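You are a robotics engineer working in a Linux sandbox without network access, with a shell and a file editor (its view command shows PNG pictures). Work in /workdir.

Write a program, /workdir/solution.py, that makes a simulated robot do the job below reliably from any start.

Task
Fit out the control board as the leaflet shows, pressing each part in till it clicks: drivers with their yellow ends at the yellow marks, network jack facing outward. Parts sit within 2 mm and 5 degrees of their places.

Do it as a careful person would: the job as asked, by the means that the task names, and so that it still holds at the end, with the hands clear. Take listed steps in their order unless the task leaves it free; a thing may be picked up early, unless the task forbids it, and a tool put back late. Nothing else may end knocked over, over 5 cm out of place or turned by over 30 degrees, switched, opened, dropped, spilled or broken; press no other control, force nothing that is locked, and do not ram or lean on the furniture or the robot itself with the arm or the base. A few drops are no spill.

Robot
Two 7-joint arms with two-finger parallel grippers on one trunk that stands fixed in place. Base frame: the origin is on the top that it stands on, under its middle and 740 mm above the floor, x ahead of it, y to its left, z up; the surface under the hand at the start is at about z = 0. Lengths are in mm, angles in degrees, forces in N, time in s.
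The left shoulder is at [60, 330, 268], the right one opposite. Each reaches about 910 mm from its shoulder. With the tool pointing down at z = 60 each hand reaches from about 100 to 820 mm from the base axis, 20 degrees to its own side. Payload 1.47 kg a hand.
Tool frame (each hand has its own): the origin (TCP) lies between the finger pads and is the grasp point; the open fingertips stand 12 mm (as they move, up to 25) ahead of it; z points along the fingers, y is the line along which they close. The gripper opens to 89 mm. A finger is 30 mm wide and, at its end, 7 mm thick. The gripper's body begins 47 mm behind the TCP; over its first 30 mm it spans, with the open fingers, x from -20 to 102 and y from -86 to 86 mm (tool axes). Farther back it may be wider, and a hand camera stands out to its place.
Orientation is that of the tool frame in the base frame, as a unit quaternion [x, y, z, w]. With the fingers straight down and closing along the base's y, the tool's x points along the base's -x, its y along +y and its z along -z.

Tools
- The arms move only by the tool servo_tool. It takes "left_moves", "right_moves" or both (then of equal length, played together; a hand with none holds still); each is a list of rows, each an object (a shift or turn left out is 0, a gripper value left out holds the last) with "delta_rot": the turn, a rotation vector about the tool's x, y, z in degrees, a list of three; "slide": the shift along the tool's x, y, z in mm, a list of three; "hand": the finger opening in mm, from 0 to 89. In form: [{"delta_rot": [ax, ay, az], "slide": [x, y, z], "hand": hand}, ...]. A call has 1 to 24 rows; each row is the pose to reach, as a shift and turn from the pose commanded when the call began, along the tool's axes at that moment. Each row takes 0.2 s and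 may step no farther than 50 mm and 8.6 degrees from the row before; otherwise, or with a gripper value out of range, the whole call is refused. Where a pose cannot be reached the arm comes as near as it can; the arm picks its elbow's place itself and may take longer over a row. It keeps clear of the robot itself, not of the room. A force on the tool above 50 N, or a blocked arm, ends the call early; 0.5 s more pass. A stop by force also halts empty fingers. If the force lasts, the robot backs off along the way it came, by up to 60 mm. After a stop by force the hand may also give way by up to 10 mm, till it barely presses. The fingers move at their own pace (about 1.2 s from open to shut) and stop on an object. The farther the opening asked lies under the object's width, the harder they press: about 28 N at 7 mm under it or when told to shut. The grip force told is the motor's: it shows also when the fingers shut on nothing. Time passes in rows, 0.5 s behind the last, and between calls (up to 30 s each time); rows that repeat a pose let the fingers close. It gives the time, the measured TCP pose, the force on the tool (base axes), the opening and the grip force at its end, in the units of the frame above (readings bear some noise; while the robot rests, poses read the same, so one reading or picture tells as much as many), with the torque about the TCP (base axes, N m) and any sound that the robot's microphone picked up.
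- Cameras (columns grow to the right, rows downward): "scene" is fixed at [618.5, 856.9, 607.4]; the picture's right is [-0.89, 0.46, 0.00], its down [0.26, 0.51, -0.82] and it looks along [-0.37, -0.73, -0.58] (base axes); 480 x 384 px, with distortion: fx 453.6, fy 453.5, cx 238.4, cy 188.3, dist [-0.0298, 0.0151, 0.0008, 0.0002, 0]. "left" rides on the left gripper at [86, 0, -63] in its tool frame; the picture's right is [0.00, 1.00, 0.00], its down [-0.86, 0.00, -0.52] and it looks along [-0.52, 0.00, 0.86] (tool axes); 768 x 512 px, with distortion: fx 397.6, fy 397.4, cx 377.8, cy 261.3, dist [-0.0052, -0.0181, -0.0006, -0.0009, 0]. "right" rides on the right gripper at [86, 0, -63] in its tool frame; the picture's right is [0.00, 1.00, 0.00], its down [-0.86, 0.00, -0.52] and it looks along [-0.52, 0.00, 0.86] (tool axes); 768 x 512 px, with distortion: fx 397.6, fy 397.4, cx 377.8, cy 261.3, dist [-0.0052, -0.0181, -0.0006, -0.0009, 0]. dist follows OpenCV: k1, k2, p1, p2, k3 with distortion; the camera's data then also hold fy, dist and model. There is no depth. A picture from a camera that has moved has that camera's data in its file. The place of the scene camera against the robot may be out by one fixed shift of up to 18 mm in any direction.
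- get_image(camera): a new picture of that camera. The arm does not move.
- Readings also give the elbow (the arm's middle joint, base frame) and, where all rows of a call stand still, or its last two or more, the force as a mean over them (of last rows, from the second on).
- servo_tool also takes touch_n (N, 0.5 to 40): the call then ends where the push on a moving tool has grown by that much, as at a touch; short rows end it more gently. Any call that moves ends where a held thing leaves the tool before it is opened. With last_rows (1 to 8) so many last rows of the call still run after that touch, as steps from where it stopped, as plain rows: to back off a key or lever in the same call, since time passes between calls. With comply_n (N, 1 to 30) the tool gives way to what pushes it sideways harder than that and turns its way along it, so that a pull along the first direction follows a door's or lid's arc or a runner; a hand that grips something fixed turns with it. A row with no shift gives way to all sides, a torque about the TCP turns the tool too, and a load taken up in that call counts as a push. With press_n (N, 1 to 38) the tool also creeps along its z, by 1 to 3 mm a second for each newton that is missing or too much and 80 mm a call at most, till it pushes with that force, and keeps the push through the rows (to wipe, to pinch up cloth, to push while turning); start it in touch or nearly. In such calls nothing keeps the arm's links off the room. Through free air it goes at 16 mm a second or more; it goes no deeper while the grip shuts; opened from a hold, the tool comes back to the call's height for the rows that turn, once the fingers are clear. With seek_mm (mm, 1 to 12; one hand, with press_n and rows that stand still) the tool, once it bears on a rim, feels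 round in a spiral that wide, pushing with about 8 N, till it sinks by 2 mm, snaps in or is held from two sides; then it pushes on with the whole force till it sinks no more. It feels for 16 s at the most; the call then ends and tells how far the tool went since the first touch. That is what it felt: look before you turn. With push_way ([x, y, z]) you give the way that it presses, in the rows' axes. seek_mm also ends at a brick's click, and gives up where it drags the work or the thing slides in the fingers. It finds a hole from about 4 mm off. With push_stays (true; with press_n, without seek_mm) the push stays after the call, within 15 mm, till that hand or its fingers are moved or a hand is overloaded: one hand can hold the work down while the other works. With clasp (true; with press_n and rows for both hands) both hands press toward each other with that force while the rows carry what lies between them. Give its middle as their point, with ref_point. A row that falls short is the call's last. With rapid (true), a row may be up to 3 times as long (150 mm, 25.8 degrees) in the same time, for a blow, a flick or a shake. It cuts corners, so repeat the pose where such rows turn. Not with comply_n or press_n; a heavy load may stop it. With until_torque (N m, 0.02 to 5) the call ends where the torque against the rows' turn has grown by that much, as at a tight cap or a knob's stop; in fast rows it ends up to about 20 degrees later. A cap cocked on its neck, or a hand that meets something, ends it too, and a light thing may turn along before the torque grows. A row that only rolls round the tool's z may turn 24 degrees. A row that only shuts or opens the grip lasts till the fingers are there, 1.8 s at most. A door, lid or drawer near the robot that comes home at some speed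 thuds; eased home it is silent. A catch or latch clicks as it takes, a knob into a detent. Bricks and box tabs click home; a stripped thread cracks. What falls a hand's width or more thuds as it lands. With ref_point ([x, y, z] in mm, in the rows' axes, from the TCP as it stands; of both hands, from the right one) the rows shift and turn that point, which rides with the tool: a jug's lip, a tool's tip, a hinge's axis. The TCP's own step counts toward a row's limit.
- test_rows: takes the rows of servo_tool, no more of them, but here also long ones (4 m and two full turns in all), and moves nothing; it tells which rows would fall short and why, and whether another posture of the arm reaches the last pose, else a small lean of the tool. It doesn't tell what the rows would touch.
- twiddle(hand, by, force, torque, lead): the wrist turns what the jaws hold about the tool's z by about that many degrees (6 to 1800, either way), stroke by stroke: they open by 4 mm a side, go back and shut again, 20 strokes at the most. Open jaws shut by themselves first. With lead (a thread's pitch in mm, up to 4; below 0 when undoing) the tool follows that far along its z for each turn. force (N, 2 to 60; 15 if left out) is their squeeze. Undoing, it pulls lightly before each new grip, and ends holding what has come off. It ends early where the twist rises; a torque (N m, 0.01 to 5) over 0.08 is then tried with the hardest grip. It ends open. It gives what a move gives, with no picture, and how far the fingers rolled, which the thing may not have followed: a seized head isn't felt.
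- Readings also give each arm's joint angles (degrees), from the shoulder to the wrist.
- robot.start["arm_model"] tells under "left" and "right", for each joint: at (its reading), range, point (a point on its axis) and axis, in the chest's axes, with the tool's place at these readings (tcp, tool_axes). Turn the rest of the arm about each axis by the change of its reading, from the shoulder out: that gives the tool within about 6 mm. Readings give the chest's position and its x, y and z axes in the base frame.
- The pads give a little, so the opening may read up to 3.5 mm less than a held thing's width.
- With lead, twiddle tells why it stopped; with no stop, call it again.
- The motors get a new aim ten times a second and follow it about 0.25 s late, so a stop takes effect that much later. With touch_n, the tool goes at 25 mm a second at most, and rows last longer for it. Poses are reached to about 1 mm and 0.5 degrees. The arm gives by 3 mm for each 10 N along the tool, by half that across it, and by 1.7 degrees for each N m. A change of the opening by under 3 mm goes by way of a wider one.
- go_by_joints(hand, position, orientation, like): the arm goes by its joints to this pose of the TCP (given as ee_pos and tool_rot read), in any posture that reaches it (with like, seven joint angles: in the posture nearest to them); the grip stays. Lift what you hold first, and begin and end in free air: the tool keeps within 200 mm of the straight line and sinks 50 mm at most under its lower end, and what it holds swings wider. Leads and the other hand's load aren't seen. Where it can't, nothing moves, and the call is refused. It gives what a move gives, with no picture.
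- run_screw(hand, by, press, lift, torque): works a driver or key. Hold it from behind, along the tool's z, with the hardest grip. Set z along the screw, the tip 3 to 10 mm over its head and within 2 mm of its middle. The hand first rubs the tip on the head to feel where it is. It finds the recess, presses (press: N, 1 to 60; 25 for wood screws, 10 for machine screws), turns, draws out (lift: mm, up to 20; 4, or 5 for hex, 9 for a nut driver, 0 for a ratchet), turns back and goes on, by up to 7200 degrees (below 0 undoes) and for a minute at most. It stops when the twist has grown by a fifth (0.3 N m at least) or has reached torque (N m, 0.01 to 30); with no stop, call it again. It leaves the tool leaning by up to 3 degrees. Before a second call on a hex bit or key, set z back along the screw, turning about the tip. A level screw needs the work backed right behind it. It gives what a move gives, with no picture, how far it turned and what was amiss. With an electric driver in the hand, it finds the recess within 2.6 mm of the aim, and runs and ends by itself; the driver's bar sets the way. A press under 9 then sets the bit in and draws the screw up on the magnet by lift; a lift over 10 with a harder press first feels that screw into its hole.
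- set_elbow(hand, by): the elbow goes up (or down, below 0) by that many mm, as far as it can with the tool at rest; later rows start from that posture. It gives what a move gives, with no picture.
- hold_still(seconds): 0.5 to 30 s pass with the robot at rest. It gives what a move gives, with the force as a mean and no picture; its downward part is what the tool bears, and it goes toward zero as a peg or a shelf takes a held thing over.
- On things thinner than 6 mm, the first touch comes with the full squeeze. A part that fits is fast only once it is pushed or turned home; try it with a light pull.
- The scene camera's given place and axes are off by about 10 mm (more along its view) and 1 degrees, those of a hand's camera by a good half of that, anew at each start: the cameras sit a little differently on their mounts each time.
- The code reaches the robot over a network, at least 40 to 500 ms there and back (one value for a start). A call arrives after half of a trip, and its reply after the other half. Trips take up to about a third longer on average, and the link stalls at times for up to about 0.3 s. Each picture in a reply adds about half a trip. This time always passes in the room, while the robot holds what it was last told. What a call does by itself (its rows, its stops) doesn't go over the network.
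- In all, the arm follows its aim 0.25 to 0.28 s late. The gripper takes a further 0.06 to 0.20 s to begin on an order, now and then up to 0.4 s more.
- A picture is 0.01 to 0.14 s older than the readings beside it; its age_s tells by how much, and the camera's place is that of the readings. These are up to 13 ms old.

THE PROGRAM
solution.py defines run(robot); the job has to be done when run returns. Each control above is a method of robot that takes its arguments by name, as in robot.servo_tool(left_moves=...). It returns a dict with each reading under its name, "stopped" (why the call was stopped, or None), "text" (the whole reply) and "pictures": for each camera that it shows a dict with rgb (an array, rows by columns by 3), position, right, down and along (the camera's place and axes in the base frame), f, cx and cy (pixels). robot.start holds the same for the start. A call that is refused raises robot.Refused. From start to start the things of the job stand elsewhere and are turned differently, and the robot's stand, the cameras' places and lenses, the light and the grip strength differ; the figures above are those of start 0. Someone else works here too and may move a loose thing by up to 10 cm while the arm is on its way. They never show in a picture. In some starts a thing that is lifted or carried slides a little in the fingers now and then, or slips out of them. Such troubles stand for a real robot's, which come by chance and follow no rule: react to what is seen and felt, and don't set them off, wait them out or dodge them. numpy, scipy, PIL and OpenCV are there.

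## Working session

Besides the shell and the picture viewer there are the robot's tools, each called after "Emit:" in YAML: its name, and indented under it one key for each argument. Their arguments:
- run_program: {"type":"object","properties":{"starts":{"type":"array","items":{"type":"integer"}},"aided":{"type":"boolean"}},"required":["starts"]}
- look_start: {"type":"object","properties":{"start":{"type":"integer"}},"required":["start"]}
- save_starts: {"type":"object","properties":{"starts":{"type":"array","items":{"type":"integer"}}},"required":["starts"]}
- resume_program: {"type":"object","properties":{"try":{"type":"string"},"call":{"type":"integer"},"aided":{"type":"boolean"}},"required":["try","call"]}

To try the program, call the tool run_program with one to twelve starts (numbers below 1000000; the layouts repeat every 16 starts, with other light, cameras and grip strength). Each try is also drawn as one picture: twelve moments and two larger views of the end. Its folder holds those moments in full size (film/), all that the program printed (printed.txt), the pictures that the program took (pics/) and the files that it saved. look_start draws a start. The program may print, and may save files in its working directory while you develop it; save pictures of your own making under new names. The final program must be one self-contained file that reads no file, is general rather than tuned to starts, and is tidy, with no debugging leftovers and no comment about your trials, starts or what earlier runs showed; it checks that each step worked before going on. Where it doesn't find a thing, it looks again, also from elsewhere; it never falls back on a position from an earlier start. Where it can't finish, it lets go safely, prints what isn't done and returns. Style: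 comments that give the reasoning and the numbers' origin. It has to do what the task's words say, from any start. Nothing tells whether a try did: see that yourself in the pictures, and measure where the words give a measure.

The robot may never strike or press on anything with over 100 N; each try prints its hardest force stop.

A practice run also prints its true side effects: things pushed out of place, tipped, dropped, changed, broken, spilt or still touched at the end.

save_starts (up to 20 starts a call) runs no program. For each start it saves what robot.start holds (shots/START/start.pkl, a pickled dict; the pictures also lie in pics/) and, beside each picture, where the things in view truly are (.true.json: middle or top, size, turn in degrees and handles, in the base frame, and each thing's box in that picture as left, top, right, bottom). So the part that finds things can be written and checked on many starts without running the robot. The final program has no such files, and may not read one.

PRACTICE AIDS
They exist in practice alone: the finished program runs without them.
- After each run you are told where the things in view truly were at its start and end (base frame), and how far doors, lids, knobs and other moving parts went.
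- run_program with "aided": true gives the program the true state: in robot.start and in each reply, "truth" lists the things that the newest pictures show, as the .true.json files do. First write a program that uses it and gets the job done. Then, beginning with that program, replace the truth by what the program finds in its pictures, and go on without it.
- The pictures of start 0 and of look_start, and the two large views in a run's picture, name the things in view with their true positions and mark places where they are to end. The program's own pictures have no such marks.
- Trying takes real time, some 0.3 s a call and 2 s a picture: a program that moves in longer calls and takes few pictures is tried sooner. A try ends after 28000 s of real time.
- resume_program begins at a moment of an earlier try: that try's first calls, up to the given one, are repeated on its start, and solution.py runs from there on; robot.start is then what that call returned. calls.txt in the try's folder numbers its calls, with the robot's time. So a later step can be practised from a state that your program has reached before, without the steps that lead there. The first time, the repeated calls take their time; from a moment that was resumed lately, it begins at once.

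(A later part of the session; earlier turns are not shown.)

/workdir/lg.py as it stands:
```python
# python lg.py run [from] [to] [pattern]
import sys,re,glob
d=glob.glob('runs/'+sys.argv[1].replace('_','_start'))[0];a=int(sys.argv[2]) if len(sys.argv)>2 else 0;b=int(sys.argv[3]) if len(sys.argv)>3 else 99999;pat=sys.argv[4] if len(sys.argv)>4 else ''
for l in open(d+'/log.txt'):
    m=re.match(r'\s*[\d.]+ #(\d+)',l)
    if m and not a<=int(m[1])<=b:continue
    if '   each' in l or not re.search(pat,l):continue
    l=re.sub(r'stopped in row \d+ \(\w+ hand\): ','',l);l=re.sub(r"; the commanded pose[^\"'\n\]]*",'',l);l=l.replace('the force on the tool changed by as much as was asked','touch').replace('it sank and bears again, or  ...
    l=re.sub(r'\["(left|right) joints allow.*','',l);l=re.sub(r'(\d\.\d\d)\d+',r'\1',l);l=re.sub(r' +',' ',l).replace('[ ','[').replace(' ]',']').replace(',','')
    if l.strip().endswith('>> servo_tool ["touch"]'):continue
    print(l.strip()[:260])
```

```bash
cd /workdir && cat src/job.py
```

```text
from plan import *

# ---------------------------------------------------------------------------------------------------------------------
# Looking
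# ---------------------------------------------------------------------------------------------------------------------

CLOSE, FAR = 190, 440  # camera distances: half a millimetre a pixel for locating, and about one for searching
Stance = namedtuple('Stance', 'cost arm q camera')


class Lookout:
    """Takes the hand cameras where they are needed. One arm works at a time while the other is parked."""

    def __init__(self, robot, scene, arms):
        self.robot, self.scene, self.arms = robot, scene, arms
        self.nearer = cycle((330, 270, 390))  # each new search has other viewpoints
        for arm in arms:
            arm.table = USUAL_TABLE
            for camera in ('scene', arm.other.side, arm.side):
                arm.table = table_colour(robot.start['pictures'][camera]['rgb'], arm.table)

    def photo(self, arm):
        picture = self.robot.get_image(camera=arm.side)['pictures'][arm.side]
        arm.table = table_colour(picture['rgb'], arm.table)
        mine, theirs = hand_solids(round(arm.opening))[IN_SIGHT], hand_solids(round(arm.other.opening))
        robot = np.vstack([TRUNK, arm.body(hand=mine), arm.other.body(hand=theirs)])
        return Photo(picture, arm.mount, arm.table, robot)

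    @staticmethod
    def blockers(stance):
        """What of the robot would be before the camera."""
        arm = stance.arm
        return np.vstack([TRUNK, arm.body(stance.q, arm.hand()[IN_SIGHT]), arm.other.body(arm.other.parking)])

    def stances(self, arms, targets, distances, pitches, heading_step, aim=(0, 0)):
        """Free postures that show a target at a place of the picture (aim, as tangents); the cost is the way there."""
        found, turns = [], [facing(heading, pitch) for heading in range(0, 360, heading_step) for pitch in pitches]
        for arm in arms:
            tools = [Pose(target - R @ arm.camera(distance * unit([*aim, 1])), R)
                     for target in targets for distance in distances for R in turns]
            q = arm.chain.solve(tools)
            room = arm.room_for(q, np.vstack([arm.surroundings(), LOW]))
            costs = strain(q) + 0.3 * np.abs(q - arm.q).max(1) + 0.6 * (not arm.other.parked())
            found += [Stance(costs[k], arm, q[k], tools[k] * arm.camera) for k in np.flatnonzero(room > 12)]
        return found

    def visit(self, stances):
        """(arm, photo) from the best stance to which there is a way."""
        for stance in sorted(stances, key=lambda stance: stance.cost)[:6]:
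            try:
                stance.arm.go(stance.q)
            except NoWay:
                continue
            return stance.arm, self.photo(stance.arm)
        raise NoWay('no view of the place can be had')

    def look_at(self, target, distance, earlier=(), arms=None, aim=(0, 0)):
        """(arm, photo) of a place: unhidden, and at best 32 degrees off the vertical, so that top and sides show,
        and 48 degrees away from the earlier photos, so that together they give the depth."""
        stances, solids, distances = [], self.scene.contents()[0], (distance, 1.35 * distance)
        for stance in self.stances(arms or self.arms, [target], distances, (-25, -10, 0, 12), 15, aim):
            way, far = unit(stance.camera.p - target), np.linalg.norm(stance.camera.p - target)
            likeness = max((way @ unit(photo.pose.p - target) for photo in earlier), default=0)
            slant, nearest = np.degrees(np.arccos([way[2], min(likeness, 1)]))
            cost = 0.05 * abs(slant - 32) + 0.1 * max(48 - nearest, 0) + 3 * far / distance
            stances.append(stance._replace(cost=stance.cost + cost))
        ring = target + np.array([[9 * np.cos(a), 9 * np.sin(a), -4] for a in np.arange(8) * np.pi / 4])
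        return self.visit([stance._replace(cost=stance.cost + 3 * hidden(ring, stance.camera.p, solids).mean()
                                           + 9 * hidden(ring, stance.camera.p, self.blockers(stance)).mean())
                           for stance in sorted(stances, key=lambda stance: stance.cost)[:80]])

    def survey(self, distance, least):
        """(arm, photo) that shows the most unseen cells, a cost of 1 counting as 12; None if none shows `least`."""
        unseen, solids = self.scene.unseen, self.scene.contents()[0]
        if len(unseen) < least:
            return None
        stances = self.stances(self.arms, unseen[::len(unseen) // 12 + 1], [distance], (-15, 0), 30)
        stances.sort(key=lambda stance: 12 * stance.cost - in_view(unseen, stance.camera, NOTHING).sum())
        gains = [in_view(unseen, stance.camera, np.vstack([solids, self.blockers(stance)])).sum()
                 for stance in stances[:150]]
        log('survey', len(unseen), max(gains, default=0))
        stances = [stance._replace(cost=12 * stance.cost - gain)
                   for stance, gain in zip(stances, gains) if gain >= least]
        return self.visit(stances) if stances else None

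    def get_bearings(self):
        """Finds board, leaflet and rack, calibrates the cameras, and gathers hints of the parts."""
        scene, shots = self.scene, []
        for arm in self.arms:  # high over the leaflet, and with the fingers near enough to pass through tight places
            arm.line(arm.aim.moved(UP * max(360 - arm.aim.p[2], 0)), opening=30)
        # From 480 mm a photo takes in about 900 by 600 mm; these aims cover what both hands can reach.
        for target in ((330, 180, 0), (330, 180, 0), (450, 350, 0), (300, 0, 0), (500, 100, 0)):
            shots.append(self.look_at(np.array(target), 480, [photo for _, photo in shots], self.arms[:1]))
            scene.find_board(shots[-1][1])
            if scene.board:
                break
        else:
            raise Trouble('the board is not to be seen')
        scene.unseen = scene.cells(450)
        scene.cross_off(shots[-1][1])
        while len(shots) < 9 and (shot := self.survey(FAR, 45)):
            shots.append(shot)
            scene.cross_off(shot[1])
        wide = [photo for _, photo in shots]
        scene.calibrate(self.arms, shots)
        scene.find_fixtures(wide)
        if not scene.sheet:
            raise Trouble('the leaflet is not to be seen')
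        # Now the hands may come low. Only with the board off the picture's middle do a camera's turns come apart.
        for arm in sorted(self.arms, key=Arm.parked):
            earlier = []
            for distance, aim in ((290, (-0.42, -0.15)), (230, (0, -0.1)), (290, (0.42, -0.15)), (260, (0, -0.25))):
                shots.append(self.look_at(scene.board.p, distance, earlier, [arm], aim))
                earlier.append(shots[-1][1])
        if min(scene.calibrate(self.arms, shots)) < 3:
            raise Trouble('the cameras cannot be calibrated')
        scene.find_fixtures(wide)
        scene.unseen = scene.cells(450)
        for _, photo in shots:
            scene.update(photo)
        log('hints', len(scene.unseen), [(hint.middle.round().tolist(), max(hint.fits, key=hint.fits.get).name) for hint in scene.hints])

    def examine(self, hint):
        """Looks at a hint from two sides, and makes out its part and the neighbours that both photos show."""
        scene, photos, sightings = self.scene, [], []
        for _ in range(2):
            photos.append(self.look_at(hint.middle, CLOSE, photos)[1])
            sightings += scene.update(photos[-1])
            near = [other for other in scene.hints if alike(other, hint, 35)]
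            if not near:
                log('nothing at', hint.middle)
                if np.isfinite(hint.distance):  # it was a trick of the light, which would come again
                    scene.dismiss(hint)
                return
            hint = min(near, key=lambda other: apart(other.middle, hint.middle))
        # Coloured parts go first, as their grey pieces give hints of their own.
        for other in sorted(scene.hints, key=lambda it: (FUSE_COVER in it.fits, apart(it.middle, hint.middle))):
            places = [new.middle for new in sightings if alike(new, other, 16)]
            if other in scene.hints and (other is hint or (len(places) > 1 and apart(other.middle, hint.middle) < 60)):
                if not scene.identify(photos, np.mean(places or [hint.middle], 0), other.fits) and other is hint:
                    scene.dismiss(hint)

    def examine_all(self, matters):
        """Examines the hints for whose place `matters` holds."""
        for _ in range(6):
            if hints := [hint for hint in self.scene.hints if matters(hint.middle)]:
                self.examine(hints[0])

    def sweep(self, distance):
        """Looks at more of what is unseen; False if no more of it can be seen from that far."""
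        before = len(self.scene.unseen)
        if shot := self.survey(distance, 2):
            self.scene.update(shot[1])
        return len(self.scene.unseen) < before

    def find(self, kind):
        """A loose part of a kind. With no hint left, what is unseen is searched, then everything again from nearer."""
        scene, distance = self.scene, FAR
        for _ in range(80):
            things = [thing for thing in scene.loose() if thing.kind is kind]
            hints = [hint for hint in scene.hints if kind in hint.fits]
            if things:
                return min(things, key=lambda thing: apart(thing.middle, scene.board.p))
            if hints:
                self.examine(max(hints, key=lambda hint: 2 * hint.fits[kind] - max(hint.fits.values())))
            elif not self.sweep(distance):
                if distance != FAR:
                    break
                distance, scene.unseen, scene.dismissed = next(self.nearer), scene.cells(450), []
        raise Trouble(f'no {kind.name} is to be found')

    def inspect(self, things, photos):
        """A fitted part that neither these photos nor two close ones show in its seat counts as loose again."""
        for thing in things:
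            closer = []
            while not any(self.scene.confirm(thing, photo) for photo in closer[-1:] or photos):
                if len(closer) == 2:
                    self.scene.lose(thing)
                    raise Trouble(f'the {thing.kind.name} is not in its seat')
                closer.append(self.look_at(thing.middle, CLOSE, closer)[1])
            photos = photos + closer

    def check_board(self):
        """Looks over all that is fitted, but for the fuses once the cover hides them."""
        things = self.scene.fitted()
        if any(thing.kind is FUSE_COVER for thing in things):
            things = [thing for thing in things if thing.kind not in (BLUE_FUSE, RED_FUSE)]
        self.inspect(things, [self.look_at(self.scene.board.p, 1.3 * CLOSE)[1]])


# ---------------------------------------------------------------------------------------------------------------------
# The job
# ---------------------------------------------------------------------------------------------------------------------

# Joint angles at which each arm is off the bench's middle, the leaflet and the other arm's way.
PARKS = {'left': (40, 0, -95, 90, 0, 90, 0), 'right': (35, -38, 0, 123, 0, 95, 0)}
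TOUCH = 8  # N: far over the readings' noise of 1 N, yet harmless to a part
PRESS = 20  # N: a part clicks at under 10, and the pads, which squeeze with 28, hold this much
DRAG = 14  # N: over what a pinned part needs to slide; more would be forcing it
RISKY = 9.5  # a plan that costs more is put off if the part can be brought to a better place
ATTEMPTS = 14  # for each step, counting the moves that only prepare it


class Job:
    def __init__(self, robot):
        self.robot, self.scene, self.trouble = robot, Scene(), None
        self.arms = [Arm(robot, side, self.scene, parking) for side, parking in PARKS.items()]
        self.arms[0].other, self.arms[1].other = self.arms[::-1]
        self.planner, self.lookout = Planner(self.scene, self.arms), Lookout(robot, self.scene, self.arms)

    # Taking hold and letting go

    def close_on(self, arm, thing, grasp, spare):
        """From the waiting pose the hand opens, goes in and takes hold, most exactly where bite or room are scant."""
        tool, opening = thing.pose * grasp.pose, grasp.width + 2 * spare
        arm.settle(tool * Pose([0, 0, -24]), 1.0, opening=opening)
        try:
            arm.settle(tool, 0.35 if grasp.bite < 7 or spare < 4 else 0.8, touch_n=TOUCH)
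        except Trouble:
            if np.linalg.norm(arm.pose.p - tool.p) > 1.5:  # a touch on the bench at the very end does no harm
                raise
        miss = (tool.inv() * arm.pose).p * [1, 0, 1]  # along y the fingers centre the part
        arm.grip(grasp.width - 8)  # 7 mm under the width give the full squeeze
        log('closed', arm.side, arm.opening, grasp.width, miss, arm.force)
        if not arm.pinches(grasp):
            arm.let_go(opening)
            raise Trouble(f'the fingers missed the {thing.kind.name}')
        arm.grasp, arm.load, thing.held = grasp._replace(pose=grasp.pose * Pose(miss)), thing, True

    def wait_at(self, hold, pose):
        """Goes to a pose next to a hold; if that fails, the next plan prefers another hold."""
        arm = hold.arm
        try:
            arm.go(arm.chain.solve([pose], hold.q)[0])
        except Trouble:
            self.planner.failures.append((arm, hold.place * hold.grasp.pose))
            raise

    def approach(self, thing, hold):
        """Goes to the waiting pose, and makes sure that nobody has moved the part or put another next to it."""
        arm, scene = hold.arm, self.scene
        self.wait_at(hold, thing.pose * hold.grasp.pose * BACK)
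        photo = self.lookout.photo(arm)
        if not scene.confirm(thing, photo):
            scene.lose(thing)
            scene.update(photo)
            raise Trouble(f'the {thing.kind.name} is no longer where it was')
        scene.update(photo)
        if thing not in scene.things or any(apart(hint.middle, thing.middle) < 45 for hint in scene.hints):
            raise Trouble(f'something has changed next to the {thing.kind.name}')

    @contextmanager
    def or_leave(self, thing, hold):
        """After a trouble the part is left where it is, to be looked at again and taken in another way."""
        arm, tool = hold.arm, thing.pose * hold.grasp.pose
        try:
            yield
        except Trouble:
            self.planner.failures.append((arm, tool))
            self.scene.lose(thing)
            if arm.load:
                arm.let_go(hold.grasp.width + 2 * hold.spare)
            raise

    def take(self, thing, hold):
        """Takes hold of a part where it lies, and slides it along the hold's way."""
        arm = hold.arm
        self.approach(thing, hold)
        with self.or_leave(thing, hold):
            self.close_on(arm, thing, hold.grasp, hold.spare)
            if hold.way.any():
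                arm.line(arm.aim.moved(hold.way), step=3, touch_n=DRAG)
                log('slid', arm.force, arm.opening)

    def pick(self, thing, hold):
        """Takes and lifts a part, gently for the first 12 mm, in which it may be caught on something."""
        arm = hold.arm
        self.take(thing, hold)
        with self.or_leave(thing, hold):
            arm.line(arm.aim.moved(12 * UP), touch_n=DRAG)
        arm.line(arm.aim.moved(LIFT - 12 * UP))
        arm.check_load()

    def refit(self, arm, cameras):
        """Measures how the part sits in the hand: it can slide along the pads and turn between them, no more."""
        photos = [self.lookout.photo(camera) for camera in cameras]
        arm.check_load()
        thing, axes = arm.load, np.kron(np.eye(2), arm.pose.R)
        prior = axes @ np.diag(1 / np.square([0.7, 0.7, 0.7, 0.5, 1.5, 0.5])) @ axes.T
        looks = [self.scene.look(photo, [thing]) for photo in photos]
        match = Match(thing.shape, looks, thing.pose, prior, (4, 3, 2, 1.5))
        change = axes.T @ match.pose.since(thing.pose)
        log('refit', change, round(match.score), round(match.area), round(match.support, 2))
        thing.pose = thing.pose.moved(axes @ (change * [1, 0, 1, 0, 1, 0]))
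        arm.grasp = arm.grasp._replace(pose=thing.pose.inv() * arm.pose)

    def hand_over(self, thing, plan):
        giver, taker, grasp = plan.pick.arm, plan.fitting.arm, plan.fitting.grasp
        meetings = self.planner.meetings(plan.pick._replace(grasp=giver.grasp), plan.fitting, thing)
        for _, mine, theirs in islice(meetings, 4):
            try:
                giver.go(mine)
                self.refit(giver, [giver])
                taker.travel(taker.chain.solve([thing.pose * grasp.pose * BACK], theirs)[0])
                break
            except NoWay:
                log('no meeting', np.degrees(mine), np.degrees(theirs))
                continue
        else:
            raise Trouble('the hands find no place to meet')
        self.refit(giver, [taker, giver])
        for _ in range(8):  # if the part sits deeper in the giver's fingers than planned, the taker bites less
            if hand_gaps([giver.grasp], grasp)[0] > 0.4:
                break
            grasp = grasp._replace(pose=grasp.pose * Pose([0, 0, -0.3]))
        else:
            raise Trouble(f'the {thing.kind.name} leaves no room for the other hand')
        self.close_on(taker, thing, grasp, 4)
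        giver.let_go(giver.grasp.width + 7)

    def press_home(self, hold):
        """Presses the held part into its seat till it clicks, lets go and looks at it."""
        arm, seat, thing = hold.arm, hold.place, hold.arm.load
        self.wait_at(hold, (seat * arm.grasp.pose).moved(LIFT))
        entry = self.scene.entry(thing, seat)
        for _ in range(3):
            self.refit(arm, [arm])
            goal, arm.clicked = seat * arm.grasp.pose, False
            # A part that has slid down in the fingers meets its socket early, so the last millimetres go by touch.
            arm.settle(goal.moved(UP * (entry + 6)), 0.6, touch_n=TOUCH)
            if arm.slide(goal.moved(UP * (entry + 2)), touch_n=5) and np.linalg.norm(arm.force) < 3:
                arm.settle(arm.aim, 0.6)
            log('entry', entry, arm.pose.since(goal), arm.force)
            for _ in range(3):  # a seek may end part of the way down
                sunk = arm.seek(PRESS)
                log('pressed', arm.pose.since(goal), arm.force, arm.clicked)
                if arm.clicked or sunk < 3 or arm.pose.p[2] < goal.p[2]:
                    break
            if arm.clicked:
                break
            arm.line(arm.aim.moved(15 * UP))  # straight out of the socket first
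            arm.line(goal.moved(LIFT))
        else:
            raise Trouble(f'the {thing.kind.name} does not click in')
        arm.let_go(arm.grasp.width + 2 * hold.spare)
        thing.pose, thing.seated = seat, True
        photo = self.lookout.photo(arm)
        self.scene.update(photo)
        self.lookout.inspect([thing], [photo])

    def set_down(self, hold):
        arm, thing = hold.arm, hold.arm.load
        self.wait_at(hold, (hold.place * arm.grasp.pose).moved(LIFT))
        self.refit(arm, [arm])
        arm.slide(hold.place * arm.grasp.pose, touch_n=3)
        arm.let_go(arm.grasp.width + 10)
        self.scene.lose(thing)

    # Making room

    def shift(self, thing, limit=np.inf):
        """Takes a part to a better place; False if no grasp clearly cheaper than the limit does that."""
        pick, set_down = self.planner.shifting(thing) or (None, None)
        if pick is None or pick.cost > limit - 0.5:
            return False
        if set_down:
            self.pick(thing, pick)
            self.set_down(set_down)
        else:
            self.take(thing, pick)
            pick.arm.let_go(pick.grasp.width + 2 * pick.spare)
            self.scene.lose(thing)
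        return True

    def nudge(self, thing):
        """Pushes or drags a part out of a tight place; False if there is no way to."""
        hold = self.planner.nudging(thing)
        if hold is None:
            return False
        log('nudge', thing.kind.name, show(hold))
        arm, tool = hold.arm, thing.pose * hold.grasp.pose
        self.approach(thing, hold)
        with self.or_leave(thing, hold):
            arm.settle(tool * Pose([0, 0, -24]), 1.0, opening=0)
            if hold.grasp.area:
                arm.settle(tool.moved(3 * UP), 0.5, touch_n=TOUCH)
                arm.wipe(hold.way, TOUCH)
            else:
                arm.settle(tool, 0.5, touch_n=TOUCH)
                arm.line(tool.moved(hold.way), step=4, touch_n=TOUCH)
            arm.line(arm.aim.moved(LIFT - 2 * unit(hold.way)), opening=20)
        thing.pose = thing.pose.moved(hold.way)
        self.scene.lose(thing)
        return True

    def clear_board(self):
        """Takes off the board those loose parts that the steps before their own would hem in."""
        scene = self.scene
        self.lookout.examine_all(lambda place: scene.on_board(place, 10))
        for thing in [thing for thing in scene.loose() if scene.on_board(thing.middle, 10)]:
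            earlier = takewhile(lambda step: step[0] is not thing.kind, STEPS)
            imagined = [Thing(kind, scene.board * Pose(place)) for kind, place in earlier]
            scene.things += imagined
            plan = self.planner.fitting(thing, scene.board * Pose(STEPS[len(imagined)][1]))
            scene.things = [other for other in scene.things if other not in imagined]
            if (plan is None or plan.cost > RISKY) and not self.shift(thing):
                self.nudge(thing)

    # The steps

    def install(self, kind, place):
        """Fits a part, or makes one move that prepares for it."""
        scene, seat = self.scene, self.scene.board * Pose(place)
        thing = self.lookout.find(kind)
        self.lookout.examine_all(lambda spot: min(apart(spot, thing.middle), apart(spot, seat.p)) < 60)  # a hand's room
        if thing not in scene.things:
            return
        others, needed = [other for other in scene.loose() if other is not thing], placed(kind.shape.bulk, seat)[None]
        blocking = [other for other in others if clearance(needed, placed(other.shape.bulk, other.pose))[0] < 1]
        plan = None if blocking else self.planner.fitting(thing, seat)
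        if plan is None:
            nearby = [other for other in others
                      if min(apart(other.middle, thing.middle), apart(other.middle, seat.p)) < 50]
            if not any(move(other) for move in (self.shift, self.nudge) for other in blocking or [thing] + nearby):
                for other in blocking or [thing]:  # it may not lie as it seemed to
                    scene.lose(other)
                raise Trouble(f'the {kind.name} cannot be taken hold of')
        elif plan.cost <= RISKY or not self.shift(thing, plan.pick.cost):
            self.pick(thing, plan.pick)
            if plan.fitting.arm is not plan.pick.arm:
                self.hand_over(thing, plan)
            self.press_home(plan.fitting)

    def recover(self):
        """Frees the hands: a part that is gone may lie anywhere, and one still held is put down on a free spot."""
        scene = self.scene
        for arm in sorted(self.arms, key=lambda arm: arm.load is not None):  # an empty hand makes way first
            arm.aim = arm.pose
            if arm.load:
                arm.read(self.robot.hold_still(seconds=1))  # time for empty fingers to shut
            if arm.load and not arm.pinches(arm.grasp):
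                scene.lose(arm.load)
                scene.unseen, arm.load = scene.cells(450), None
                arm.grip(10)
            if arm.room_for(arm.q, np.vstack([scene.obstacles(), LOW, arm.other.body()]))[0] < 3:
                arm.slide(arm.aim.moved(LIFT) if arm.load else arm.aim * BACK)
        for arm in self.arms:
            if arm.load:
                hold = self.planner.set_down(arm, arm.load, arm.grasp)
                if hold is None:
                    raise Trouble(f'there is no place to put the {arm.load.kind.name} down')
                self.set_down(hold)

    def persist(self, attempts, action, *arguments):
        """Does something, freeing the hands first; True once it has passed without a trouble."""
        for _ in range(attempts):
            try:
                self.recover()
                action(*arguments)
                return True
            except (Trouble, self.robot.Refused) as trouble:
                self.trouble = trouble
                log('TROUBLE', trouble)
        return False

    def open_steps(self):
        taken = [self.scene.board.inv()(thing.pose.p) for thing in self.scene.fitted()]
        return [(kind, place) for kind, place in STEPS if not any(apart(np.array(place), other) < 1 for other in taken)]

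    def work(self):
        """Always the leaflet's first open step. The board is looked over before the cover goes on, and at the end."""
        if not self.persist(2, self.lookout.get_bearings):
            return
        self.persist(3, self.clear_board)
        attempts = Counter()
        while (steps := self.open_steps()) and attempts[steps[0]] < ATTEMPTS:
            log('=====', steps[0][0].name, steps[0][1])
            attempts[steps[0]] += 1
            self.persist(1, self.install, *steps[0])
            left = self.open_steps()
            if left != steps and (not left or left[0][0] is FUSE_COVER):
                self.persist(2, self.lookout.check_board)

    def finish(self):
        """Leaves the hands empty and clear, and tells what is not done."""
        for arm in self.arms:
            self.persist(3, arm.park)
            if arm.load:  # no free spot could be reached, so it goes down on what is under it
                with suppress(Trouble, self.robot.Refused):
                    arm.slide(arm.aim.moved(-UP * arm.load.floor), touch_n=3)
                    arm.let_go(arm.grasp.width + 10)
        if steps := self.open_steps():
            print('Not fitted:', ', '.join(kind.name for kind, _ in steps), f'({self.trouble})')


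def run(robot):
    job = Job(robot)
    job.work()
    job.finish()
```

```bash
cd /workdir && cat src/scene.py
```

```text
from vision import *
from motion import *

# ---------------------------------------------------------------------------------------------------------------------
# What is known of the bench
# ---------------------------------------------------------------------------------------------------------------------

# From afar, parts of one colour can't be told apart. Each family has its kinds with their telling material, the least
# area (mm2) and contrast of a patch worth a closer look, and the height of a part's middle over what it lies on.
Family = namedtuple('Family', 'kinds area contrast height')
FAMILIES = [Family({RED_DRIVER: RED, RED_FUSE: RED}, 25, 0.2, 9),
            Family({BLUE_DRIVER: BLUE, NETWORK_MODULE: NAVY, BLUE_FUSE: SKY}, 30, 0.2, 9),
            Family({TERMINAL_BLOCK: GREEN}, 85, 0.2, 11),
            Family({FUSE_COVER: SMOKE, NETWORK_MODULE: SHINY}, 280, 0.09, 15)]
# Cosines from the vertical between which a sight line is of use: flatter than 55 degrees things hide each other,
# steeper than 16 the lamps' glare washes out the colours.
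FLATTEST, STEEPEST = 0.57, 0.96


class Hint:
    """A place to look at more closely, with how well its colour fits each kind and from how far it was seen."""

    def __init__(self, middle, family, fits, distance):
        self.middle, self.family, self.fits, self.distance = middle, family, fits, distance


class Thing:
    """A part whose pose is known."""

    def __init__(self, kind, pose):
        self.kind, self.shape, self.pose, self.seated, self.held = kind, kind.shape, pose, False, False

    @property
    def middle(self):
        return self.pose(self.shape.middle)

    @property
    def floor(self):
        return self.pose(self.shape.corners)[:, 2].min()


def in_view(points, camera, solids):
    """Which points a hand camera shows well, inside the middle 85 % or so of its picture."""
    x, y, z = camera.inv()(points).T
    steepness = unit(camera.p - points)[:, 2]
    good = (np.abs(x) < 0.85 * z) & (np.abs(y) < 0.55 * z) & (steepness > FLATTEST + 0.05) & (steepness < STEEPEST)
    if len(solids):
        good[good] = ~hidden(points[good], camera.p, solids)
    return good


def alike(a, b, within):
    return a.family is b.family and apart(a.middle, b.middle) < within


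def shrunk(mask, size):
    return cv2.erode(mask.view(np.uint8), np.ones((size, size))) > 0


class Scene:
    """The fixtures' poses, the parts found, the hints still open or dismissed, and the places not yet seen."""

    def __init__(self):
        self.board = self.sheet = self.rack = None
        self.things, self.hints, self.dismissed, self.unseen = [], [], [], np.zeros((0, 3))

    def loose(self):
        return [thing for thing in self.things if not thing.seated and not thing.held]

    def fitted(self):
        return [thing for thing in self.things if thing.seated]

    def furniture(self):
        """(solids, material) of the bench, which comes first, the wall and the leaflet."""
        if self.board is None:
            return [(block(-2000, 2000, -2000, 2000, -100, 0), TABLE)]
        bench = Pose(self.board.p * [1, 1, 0], self.board.R)
        items = [(placed(BENCH, bench), TABLE), (placed(WALL, bench), UNKNOWN)]
        if self.sheet:
            items += [(placed(SHEET.solids, self.sheet), PAPER), (placed(EASEL, self.sheet * LEANING.inv()), UNKNOWN)]
        return items

    def shapes(self, without):
        """(shape, pose, part or None) of what is on the bench, but for the given parts and fixtures."""
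        fixtures = ((BOARD, self.board), (PARTS_RACK, self.rack))
        return ([(shape, pose, None) for shape, pose in fixtures if pose and shape not in without]
                + [(thing.shape, thing.pose, thing) for thing in self.things if thing not in without])

    def contents(self, without=()):
        """The solids that a camera sees, with the material of each and the part that it belongs to."""
        items = [(np.reshape(solids, (-1, 16)), material, None) for solids, material in self.furniture()]
        items += [(placed(shape.solids, pose), shape.material, thing) for shape, pose, thing in self.shapes(without)]
        return (np.vstack([solids for solids, _, _ in items]),
                np.concatenate([np.broadcast_to(material, len(solids)) for solids, material, _ in items]),
                [thing for solids, _, thing in items for _ in solids])

    def look(self, photo, without=()):
        return Look(photo, *self.contents(without))

    def obstacles(self, without=(), fine=False):
        """The solids to keep clear of, the bench first: a box for each thing, or all its pieces if `fine`."""
        solids = [solids for solids, _ in self.furniture()] + [TRUNK]
        if self.sheet is None:  # it may stand anywhere ahead, and is 265 mm high
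            solids.append(block(230, 2000, -2000, 2000, 0, 275))
        solids += [placed(shape.solids if fine else shape.bulk, pose)
                   for shape, pose, thing in self.shapes(without) if not (thing and thing.held)]
        for x, y, z in (hint.middle for hint in self.hints):  # 40 mm across hold the largest part
            solids.append(block(x - 12, x + 12, y - 12, y + 12, 0, z + 12, 8))
        return np.vstack(solids)

    def on_board(self, point, margin=0):
        return (np.abs(self.board.inv()(point)[:2]) < BOARD.hi[1, :2] + margin).all()

    def over_pcb(self, point):
        return (np.abs(self.board.inv()(point)[:2]) < BOARD.hi[0, :2] - 3).all()

    def on_bench(self, points):
        """Short of the bench's rim and the wall, and not behind the robot, where others keep their things."""
        return (np.abs(self.board.inv()(points)[..., :2]) < (540, 340)).all(-1) & (points[..., 0] > -50)

    def pinned(self, thing):
        """Whether some of the part is caught under the PCB, so that it can't be lifted where it is."""
        lifted = placed(thing.shape.solids, thing.pose.moved(3 * UP))
        return clearance(lifted[None], placed(BOARD.solids[0], self.board))[0] < 0

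    def entry(self, thing, seat):
        """How far over its seat a part begins to meet what is there."""
        lifts = np.arange(0, 30, 0.5)
        bulks = shifted(placed(thing.shape.bulk, seat), np.outer(lifts, UP))
        return lifts[np.argmax(clearance(bulks, self.obstacles([thing], fine=True), 1.0) > 0)]

    def cells(self, radius):
        """Points over the bench round the board, about a part's size apart."""
        steps = np.arange(-radius, radius + 1, 30)
        points = self.board([(x, y, 12) for x in steps for y in steps])
        return points[self.on_bench(points) & (apart(points, self.board.p) < radius)]

    # The fixtures and the cameras

    def place_board(self, looks, pose):
        """The board near a pose; the slack is that of a camera not yet calibrated."""
        pose = search_turns(BOARD, looks, pose.R[None], pose, (5, 5, 5, 0.5, 0.5, 1))
        return Match(BOARD, looks, pose, (10, 10, 10, 2, 2, 2), (6, 4, 3, 2, 1.5))

    @staticmethod
    def is_board(match):
        """Half of its edges are found, and half of its 24000 mm2 are in view."""
        return match.support > 0.5 and match.area > 12000

    def find_board(self, photo):
        """Tries the board every way round on the photo's greenest places, most of which are the leaflet's figures."""
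        looks, matches = [self.look(photo, [BOARD])], []
        green = cv2.blur(np.float32(photo.fits(PCB) - photo.fits(UNKNOWN) > 0.5), (61, 61))
        R = yaws(np.arange(0, 360, 0.5))
        scatter = np.random.default_rng(0).normal(size=(len(R), 3)) * [25, 25, 0]
        while len(matches) < 12 and green.max() > 0.1 and not any(match.support > 0.7 for match in matches):
            y, x = np.unravel_index(green.argmax(), green.shape)
            green[max(y - 60, 0):y + 60, max(x - 60, 0):x + 60] = 0  # the board is some 170 by 100 pixels
            p = photo.on_level([x, y], PCB_TOP) + BOARD.middle + scatter
            pose = search(BOARD, looks, R, p, (20, 20, 3, 0, 0, 8))
            matches += [self.place_board(looks, pose * way) for way in (Pose(), HALF_TURN)]
        match = max(matches, key=lambda match: match.support, default=None)
        log('board', match, [round(match.support, 2) for match in matches])
        if match and self.is_board(match) and match.support > 0.65:  # a figure yields up to half of the edges too
            self.board = Pose([*match.pose.p[:2], PCB_TOP], laid(BOARD, match.pose.R)[0])

    def find_fixture(self, shape, photos, standing, angles):
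        """Tries a large plain thing all over the bench, turned from the board by a range of angles."""
        looks, chance = [self.look(photo, [shape]) for photo in photos], np.random.default_rng(0)
        R = yaws(chance.uniform(*angles, 2500)) @ self.board.R @ standing.R
        p = self.board(chance.uniform((-400, -250, 0), (400, 380, 0), (len(R), 3)))
        p[:, 2] = standing(shape.middle)[2]
        pose = search(shape, looks, R, p, (20, 20, 0, 0, 0, 8))
        ways = yaws([0, 90 if shape is PARTS_RACK else 0])  # the rack is nearly square
        pose = search_turns(shape, looks, pose.R @ ways, pose, (4, 4, 0, 0, 0, 2))
        match = Match(shape, looks, pose, (5, 5, 0.1, 0.05, 0.05, 3), (6, 4, 3, 2))
        log('fixture', match)
        return match.pose if match.score > 0.4 * match.area > 1500 else None

    def find_fixtures(self, photos):
        self.sheet = None  # or its easel would hide it
        self.sheet = self.find_fixture(SHEET, photos, LEANING, (-35, 35))
        self.rack = self.find_fixture(PARTS_RACK, photos, Pose(), (0, 90))

    def calibrate(self, arms, shots):
        """Finds how both cameras sit and where the board is, so that all (arm, photo) agree on the board.

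        Returns for each arm how many of its photos showed the board.
        """
        sightings = []
        for arm, photo in shots:
            match = self.place_board([self.look(photo, [BOARD])], self.board)
            if self.is_board(match):
                # Neighbouring edges err together, so the fit's spread is doubled; the readings' noise comes on top.
                spread = 4 * np.linalg.inv(match.information) + np.diag(np.square([0.15, 0.15, 0.2, 0.04, 0.04, 0.04]))
                sightings.append((arm, photo.told, photo.pose.inv() * match.pose, np.linalg.inv(spread)))
        # The mounts are off by some 8 mm and 1 degree; the board lies level at its known height.
        sigma = np.array([8, 8, 8, 1, 1, 1] * 2 + [50, 50, 0.01, 0.001, 0.001, 10])
        for robust in (False, False, True, True, True):
            H, g = np.diag(sigma ** -2), np.zeros(18)
            g[:12] = -np.concatenate([arm.mount.since(Pose()) for arm in arms]) / sigma[:12] ** 2
            for arm, told, in_camera, weight in sightings:
                k, camera = 6 * arms.index(arm), told * arm.mount
                seen = camera * in_camera
                miss, J = seen.since(self.board), np.c_[np.zeros((6, 12)), -np.eye(6)]
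                J[:3, k:k + 3] = J[3:, k + 3:k + 6] = camera.R
                J[:3, k + 3:k + 6] = np.radians(np.cross(camera.R.T, seen.p - camera.p).T)
                weight = weight / (1 + robust * (miss @ weight @ miss) / 20)
                H, g = H + J.T @ weight @ J, g - J.T @ weight @ miss
            step = np.linalg.solve(H, g)
            for k, arm in enumerate(arms):
                arm.mount = arm.mount * Pose().moved(step[6 * k:6 * k + 6])
            self.board = self.board.moved(step[12:])
        for arm, photo in shots:
            photo.pose = photo.told * arm.mount
        log('calibrated', len(sightings), len(shots), self.board, [arm.mount.since(Pose()) for arm in arms])
        return [sum(arm is who for who, *_ in sightings) for arm in arms]

    # The loose parts

    def spot_hints(self, look):
        """Patches that fit a part's colour much better than what is known to be there."""
        photo, found = look.photo, []
        plain = ~look.covered_by(self.things) & (look.material != UNKNOWN) & (look.material != PAPER)
        coloured = shrunk(plain, 7) & photo.stands_out()
        for family in FAMILIES:
            fits = {kind: photo.fits(material) for kind, material in family.kinds.items()}
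            # Grey parts hardly stand out, and show only against the bare bench.
            where = shrunk(look.material == TABLE, 9) if FUSE_COVER in fits else coloured
            new = (np.max(list(fits.values()), 0) > look.fit + 0.45) & where
            new = cv2.morphologyEx(new.view(np.uint8), cv2.MORPH_OPEN, np.ones((2, 2)))
            count, labels = cv2.connectedComponents(cv2.dilate(new, np.ones((5, 5))))
            ys, xs = np.nonzero(new)
            for y, x in ((ys[patch], xs[patch]) for patch in (labels[ys, xs] == k for k in range(1, count))):
                depth, ray = np.median(look.depth[y, x]), photo.rays([x.mean(), y.mean()])[0]
                area = len(y) * (depth / photo.lens[0]) ** 2  # up to a few parts side by side
                if family.area < area < 3500 and -ray[2] > FLATTEST and photo.contrast(y, x) > family.contrast:
                    middle = photo.pose.p + ray * (depth + family.height / ray[2])
                    if self.on_bench(middle):
                        means = {kind: fit[y, x].mean() for kind, fit in fits.items()}
                        found.append(Hint(middle, family, means, depth))
        return found

    def unexplained(self, hints):
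        lying = [thing for thing in self.things if not thing.held]
        return [hint for hint in hints
                if not any(apart(hint.middle, thing.middle) < 0.8 * thing.shape.radius for thing in lying)
                and not any(alike(hint, old, 12) for old in self.dismissed)]

    def dismiss(self, hint):
        self.dismissed.append(hint)
        self.hints = self.unexplained(self.hints)

    def cross_off(self, photo):
        self.unseen = self.unseen[~in_view(self.unseen, photo.pose, np.vstack([self.contents()[0], photo.robot]))]

    def lose(self, thing):
        """Its pose is no longer known; what is left is a hint to look there, even at what was dismissed nearby."""
        self.things = [other for other in self.things if other is not thing]
        family = next(family for family in FAMILIES if thing.kind in family.kinds)
        spot = thing.middle * [1, 1, 0] + UP * (family.height + PCB_TOP * self.on_board(thing.middle))
        self.hints.append(Hint(spot, family, {kind: float(kind is thing.kind) for kind in family.kinds}, np.inf))
        self.dismissed = [hint for hint in self.dismissed if apart(hint.middle, spot) > 60]

    def update(self, photo):
        """Forgets the parts and hints that a photo shows to be gone, and notes its new hints, which it returns."""
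        look = self.look(photo)
        for thing in self.loose():
            pixels = look.covered_by([thing])
            discoloured = look.shows(thing.middle) and pixels.sum() > 60 and look.fit[pixels].mean() < 0.25
            if discoloured and not self.confirm(thing, photo):
                log('gone', thing.kind.name, thing.middle, look.fit[pixels].mean())
                self.things.remove(thing)
                return self.update(photo)
        self.cross_off(photo)
        found = self.unexplained(self.spot_hints(look))

        def outdated(hint):
            """A view as near as the hint's own, or a close one, shows the place bare or gives a new hint for it."""
            sight = photo.pose.p - hint.middle
            if np.linalg.norm(sight) > max(hint.distance, 260) or not look.shows(hint.middle):
                return False
            x, y = photo.project(hint.middle).astype(int)
            bare = look.fit[y - 8:y + 9, x - 8:x + 9].mean() > 0.5 and FLATTEST < unit(sight)[2] < STEEPEST
            return bare or any(alike(hint, new, 22) for new in found)

        self.hints = [hint for hint in self.hints if not outdated(hint)]
        self.hints += [new for new in found if not any(alike(new, old, 22) for old in self.hints)]
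        return found

    @staticmethod
    def shows(kind, match, share):
        """Whether 0.4 of a part's edges are found, and its colour scores the given share of its area.

        The cover takes on the colour of what is behind it, so with more of its edges it needs none of its own.
        """
        return match.support > (0.4 if match.score > share * match.area else 0.6 if kind is FUSE_COVER else 1)

    def identify(self, photos, spot, kinds):
        """Notes the part at a spot, if one of the kinds matches well and shows in each of the photos."""
        looks = [self.look(photo) for photo in photos]
        matches = {kind: locate(kind.shape, looks, spot) for kind in kinds}
        kind = max(kinds, key=lambda kind: matches[kind].score * (1 + matches[kind].support))
        match = matches[kind]
        log('identify', spot, kind.name, match)
        each = [rate(kind.shape, [look], match.pose.R[None], match.pose(kind.shape.middle)[None]) for look in looks]
        in_each = all((score[0] > 0.1 * area[0] or kind is FUSE_COVER) and area[0] > 25 for score, area in each)
        # Even a fuse in the rack shows 260 mm2. A match with much less is a piece of a neighbour.
        if match.area < 170 or not in_each or not self.shows(kind, match, 0.4):
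            return False
        self.things.append(Thing(kind, right_way_round(kind, looks, match.pose)))
        self.hints = self.unexplained(self.hints)
        return True

    def confirm(self, thing, photo):
        """Whether a photo shows the thing in its place: within the task's 2 mm if fitted, and closer for a grasp."""
        match = Match(thing.shape, [self.look(photo, [thing])], thing.pose, (1.5, 1.5, 1.5, 3, 3, 3))
        moved = photo.project(match.pose(thing.shape.corners)) - photo.project(thing.pose(thing.shape.corners))
        off = np.linalg.norm(moved, axis=1).mean() * np.linalg.norm(thing.middle - photo.pose.p) / photo.lens[0]
        log('confirm', thing.kind.name, match.pose.since(thing.pose), 'off %.2f score %.0f area %.0f support %.2f' % (off, match.score, match.area, match.support))
        return off < (2.0 if thing.seated else 1.3) and match.area > 30 and self.shows(thing.kind, match, 0.25)
```

```bash
cd /workdir && cat d65.py && cat sub.py && cat lg2.py && cat pic.py && python lg2.py 032_55 480 | cut -c1-260 | head -70
```

```text
from mc import *
log.sink=lambda *a:0
J=setup(2,1);sc=J.scene;k,place=STEPS[2]
t=Thing(k,Pose([206,-57,10.9],turn([0,0,-120])@turn([180,0,0]))*Pose(-k.shape.middle));sc.things.append(t)
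t0=time.time();p=J.planner.fitting(t,sc.board*Pose(place));print(p.cost,show(p.pick),show(p.fitting),time.time()-t0)
def way(arm,q0,q1,other,load,grasp):
    arm.q,arm.load,arm.grasp,arm.opening=q0,load,grasp,grasp.width;t.held=True;arm.other.q=other
    try:
        c=[q0]+arm.route(q1);P=np.array([p.p for a,b in zip(c,c[1:]) for p in arm.chain.poses(np.linspace(a,b,12))])
        return '%d/%d'%(len(c)-1,P[:,2].max())
    except NoWay:return 'X'
    finally:arm.q,arm.load,t.held=arm.parking,None,False
g,k=p.pick.arm,p.fitting.arm
for c,qa,qb in islice(J.planner.meetings(p.pick,p.fitting,t),22):
    A,B=g.chain.poses(qa)[0],k.chain.poses(qb)[0];ba,bb=g.chain.solve([A*BACK],qa)[0],k.chain.solve([B*BACK],qb)[0];t0=time.time()
    print('%.1f'%c,A.p.round(),A.R[:,2].round(1),np.degrees(qa).round(),np.degrees(qb).round(),way(g,g.chain.solve([(t.pose*p.pick.grasp.pose).moved(LIFT)],p.pick.q)[0],qa,k.parking,t,p.pick.grasp),way(k,k.parking,bb,qa,None,p.fitting.grasp),way(g,ba,g.parking,qb,None,p.pick.grasp),way(k,qb,k.chain.solve([(p.fitting.place*p.fitting.grasp.pose).moved(LIFT)],p.fitting.q)[0],g.parking,t,p.fitting.grasp),'%.1fs'%(time.time()-t0))
def sub(f,a,b):
    p=f'/workdir/src/{f}.py';s=open(p).read();assert s.count(a)==1,(f,a,s.count(a));open(p,'w').write(s.replace(a,b))
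def between(f,a,z,b):
    p=f'/workdir/src/{f}.py';s=open(p).read();assert s.count(a)==1,(f,a);i=s.index(a);j=s.index(z,i);open(p,'w').write(s[:i]+b+s[j:])
# short story of a run: python lg2.py RUN_START [from] [to]
import sys,subprocess,re
a=sys.argv[1:]+['0','99999'][len(sys.argv)-2:]
last=None;n=0
for l in subprocess.run(['python','lg.py',*a],capture_output=True,text=True).stdout.split('\n'):
    if re.search(r'refit|entry|pressed|in hand|confirm|=====|survey|closed|refused|calibr|fixture|board \[|hints| slid ',l) or not l:continue
    l=re.sub(r'^[\d.]+ ','',l);l=re.sub(r' (lev|sp)[\d.]+| tcp\[[^\]]*\]| q\[[^\]]*\]','',l).replace("'",'').replace('. ',' ').replace('.]',']')
    if 'snap' in l:l=l.split()[0]+' snap'
    l=re.sub(r'identify \[[^\]]*\] (.*?) \[[^\]]*\] \[[^\]]*\]',r'id \1',l).replace(' motor','').replace('score ','').replace(' area ','/').replace('support ','')
    k=l.split(' ',1)[-1]
    if 'TRUE' in l:print(' ->',k[5:],end='');continue
    if k==last or k.endswith('None') and k==prev:continue
    prev=last if last else None;last=k;print('\n'+l[:150],end='')
print()
# python pic.py RUN_START call call ... : the photos of these calls side by side in v/a.png
import sys,glob,pickle,cv2,numpy as np
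d=glob.glob('/workdir/runs/'+sys.argv[1].replace('_','_start'))[0]
def files(d):
    F=sorted(glob.glob(d+'/pics/*.png'),key=lambda f:int(f.split('/')[-1].split('_')[0]))[3:];k=0;M={}
    for i,(n,_,r) in enumerate(pickle.load(open(d+'/rec.pkl','rb'))['calls']):
        if isinstance(r,dict):
            for c in r['pictures']:M[i+1]=F[k];k+=1
    return M
M=files(d);I=[cv2.imread(M[max(m for m in M if m<=int(n))]) for n in sys.argv[2:]]
if len(I)>2:I+=[I[0]*0]*(len(I)%2)
cv2.imwrite('/workdir/v/a.png',np.vstack([np.hstack(I[k:k+2]) for k in range(0,len(I),2)]))

#482 >> servo_tool [the right tool went since the first touch: [0.7 -0.5 -0.4]]
#496 >> servo_tool [the right tool went since the first touch: [0.4 -1.0 -0.1]]
#505 >> servo_tool [the right tool went since the first touch: [1.1 -0.9 0.0]]
#508 TROUBLE the fuse cover does not click in
#518 id fuse cover 446/2382 0.64 -> found fuse cover [410.0 105.0 13.0] off 1.1 tilt 180/180 yaw 90/90
#518 plan fuse cover None
#518 shift fuse cover r c0.7 w35.6 a385 b13.7 tilt0 r c0.0 w35.6 a385 b13.7 tilt0
#534 id fuse cover 1624/2447 0.52 -> found fuse cover [345.0 42.0 13.0] off 0.5 tilt 180/180 yaw -180/-180
#534 plan fuse cover None
#534 shift fuse cover r c0.7 w27.5 a420 b13.7 tilt0 r c0.0 w27.5 a420 b13.7 tilt0
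#550 id fuse cover 1381/2358 0.67 -> found fuse cover [410.0 106.0 13.0] off 0.8 tilt 180/180 yaw -90/-90
#550 plan fuse cover None
#550 shift fuse cover l c0.7 w27.5 a420 b13.7 tilt0 l c0.0 w27.5 a420 b13.7 tilt0
#568 id fuse cover 2141/2370 0.76 -> found fuse cover [346.0 42.0 13.0] off 0.8 tilt 180/180 yaw -60/-61
#568 plan fuse cover None
#568 shift fuse cover r c0.7 w27.5 a420 b13.7 tilt0 r c0.0 w27.5 a420 b13.7 tilt0
#586 id fuse cover 1348/2357 0.75 -> found fuse cover [409.0 106.0 13.0] off 0.6 tilt 180/180 yaw -90/-90
#586 plan fuse cover None
#586 shift fuse cover l c0.7 w27.5 a420 b13.7 tilt0 l c0.0 w27.5 a420 b13.7 tilt0
#599 >> servo_tool ["touchs line as far along as the tool got"]
#605 id fuse cover 2157/2373 0.86
#605 plan fuse cover None
#605 shift fuse cover r c0.7 w27.5 a420 b13.7 tilt0 r c0.0 w27.5 a420 b13.7 tilt0
#623 id fuse cover 368/2381 0.65 -> found fuse cover [409.0 106.0 13.0] off 0.6 tilt 180/180 yaw -90/90
#623 plan fuse cover None
#623 shift fuse cover r c0.7 w35.6 a385 b13.7 tilt0 r c0.0 w35.6 a385 b13.7 tilt0
#636 >> servo_tool ["touchs line as far along as the tool got"]
#642 id fuse cover 1587/2452 0.79 -> found fuse cover [346.0 42.0 13.0] off 0.8 tilt 180/180 yaw 0/0
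#642 plan fuse cover (6.7 l c0.9 w27.5 a350 b11.8 tilt7  r c1.6 w27.5 a345 b11.1 tilt0 )
#657 no meeting [46.8 19.9 0 122.02 63.05 87.55 -161.6] [146.35 19.58 0 161.64 -54.23 100.8 164.6]
#657 TROUBLE the hands find no place to meet
#669 id fuse cover 1298/2350 0.82 -> found fuse cover [177.0 -84.0 13.0] off 0.4 tilt 180/180 yaw 90/91
#669 plan fuse cover (6.7 l c0.8 w27.5 a350 b11.8 tilt7  r c1.6 w27.5 a345 b11.1 tilt0 )
#682 no meeting [46.8 19.81 0 122.06 63.05 87.57 -161.55] [146.35 19.58 0 161.64 -54.23 100.8 164.6]
#682 TROUBLE the hands find no place to meet
#688 >> servo_tool ["touchs line as far along as the tool got"]
#694 id fuse cover 1252/2351 0.78 -> found fuse cover [177.0 -80.0 13.0] off 0.2 tilt 180/180 yaw 90/90
#694 plan fuse cover (6.7 l c0.8 w27.5 a350 b11.8 tilt7  r c1.6 w27.5 a345 b11.1 tilt0 )
#711 no meeting [46.83 19.87 0 122.05 63.08 87.54 -161.59] [146.35 19.6 0 161.63 -54.23 100.8 164.61]
#711 TROUBLE the hands find no place to meet
#723 id fuse cover 1269/2347 0.72 -> found fuse cover [176.0 -85.0 13.0] off 0.1 tilt 180/180 yaw 90/90
#723 plan fuse cover (6.7 l c0.8 w27.5 a350 b11.8 tilt7  r c1.6 w27.5 a345 b11.1 tilt0 )
#736 no meeting [46.85 19.78 0 122.1 63.09 87.54 -161.55] [146.35 19.59 0 161.64 -54.23 100.8 164.6]
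#736 TROUBLE the hands find no place to meet
#748 id fuse cover 1302/2348 0.78 -> found fuse cover [176.0 -86.0 13.0] off 0.5 tilt 180/180 yaw 90/90
#748 plan fuse cover (6.7 l c0.8 w27.5 a350 b11.8 tilt7  r c1.6 w27.5 a345 b11.1 tilt0 )
#759 no meeting [46.76 19.9 0 122 63.02 87.59 -161.59] [146.35 19.6 0 161.63 -54.23 100.8 164.6]
#759 TROUBLE the hands find no place to meet
#770 END cpu 327 mem 254
```

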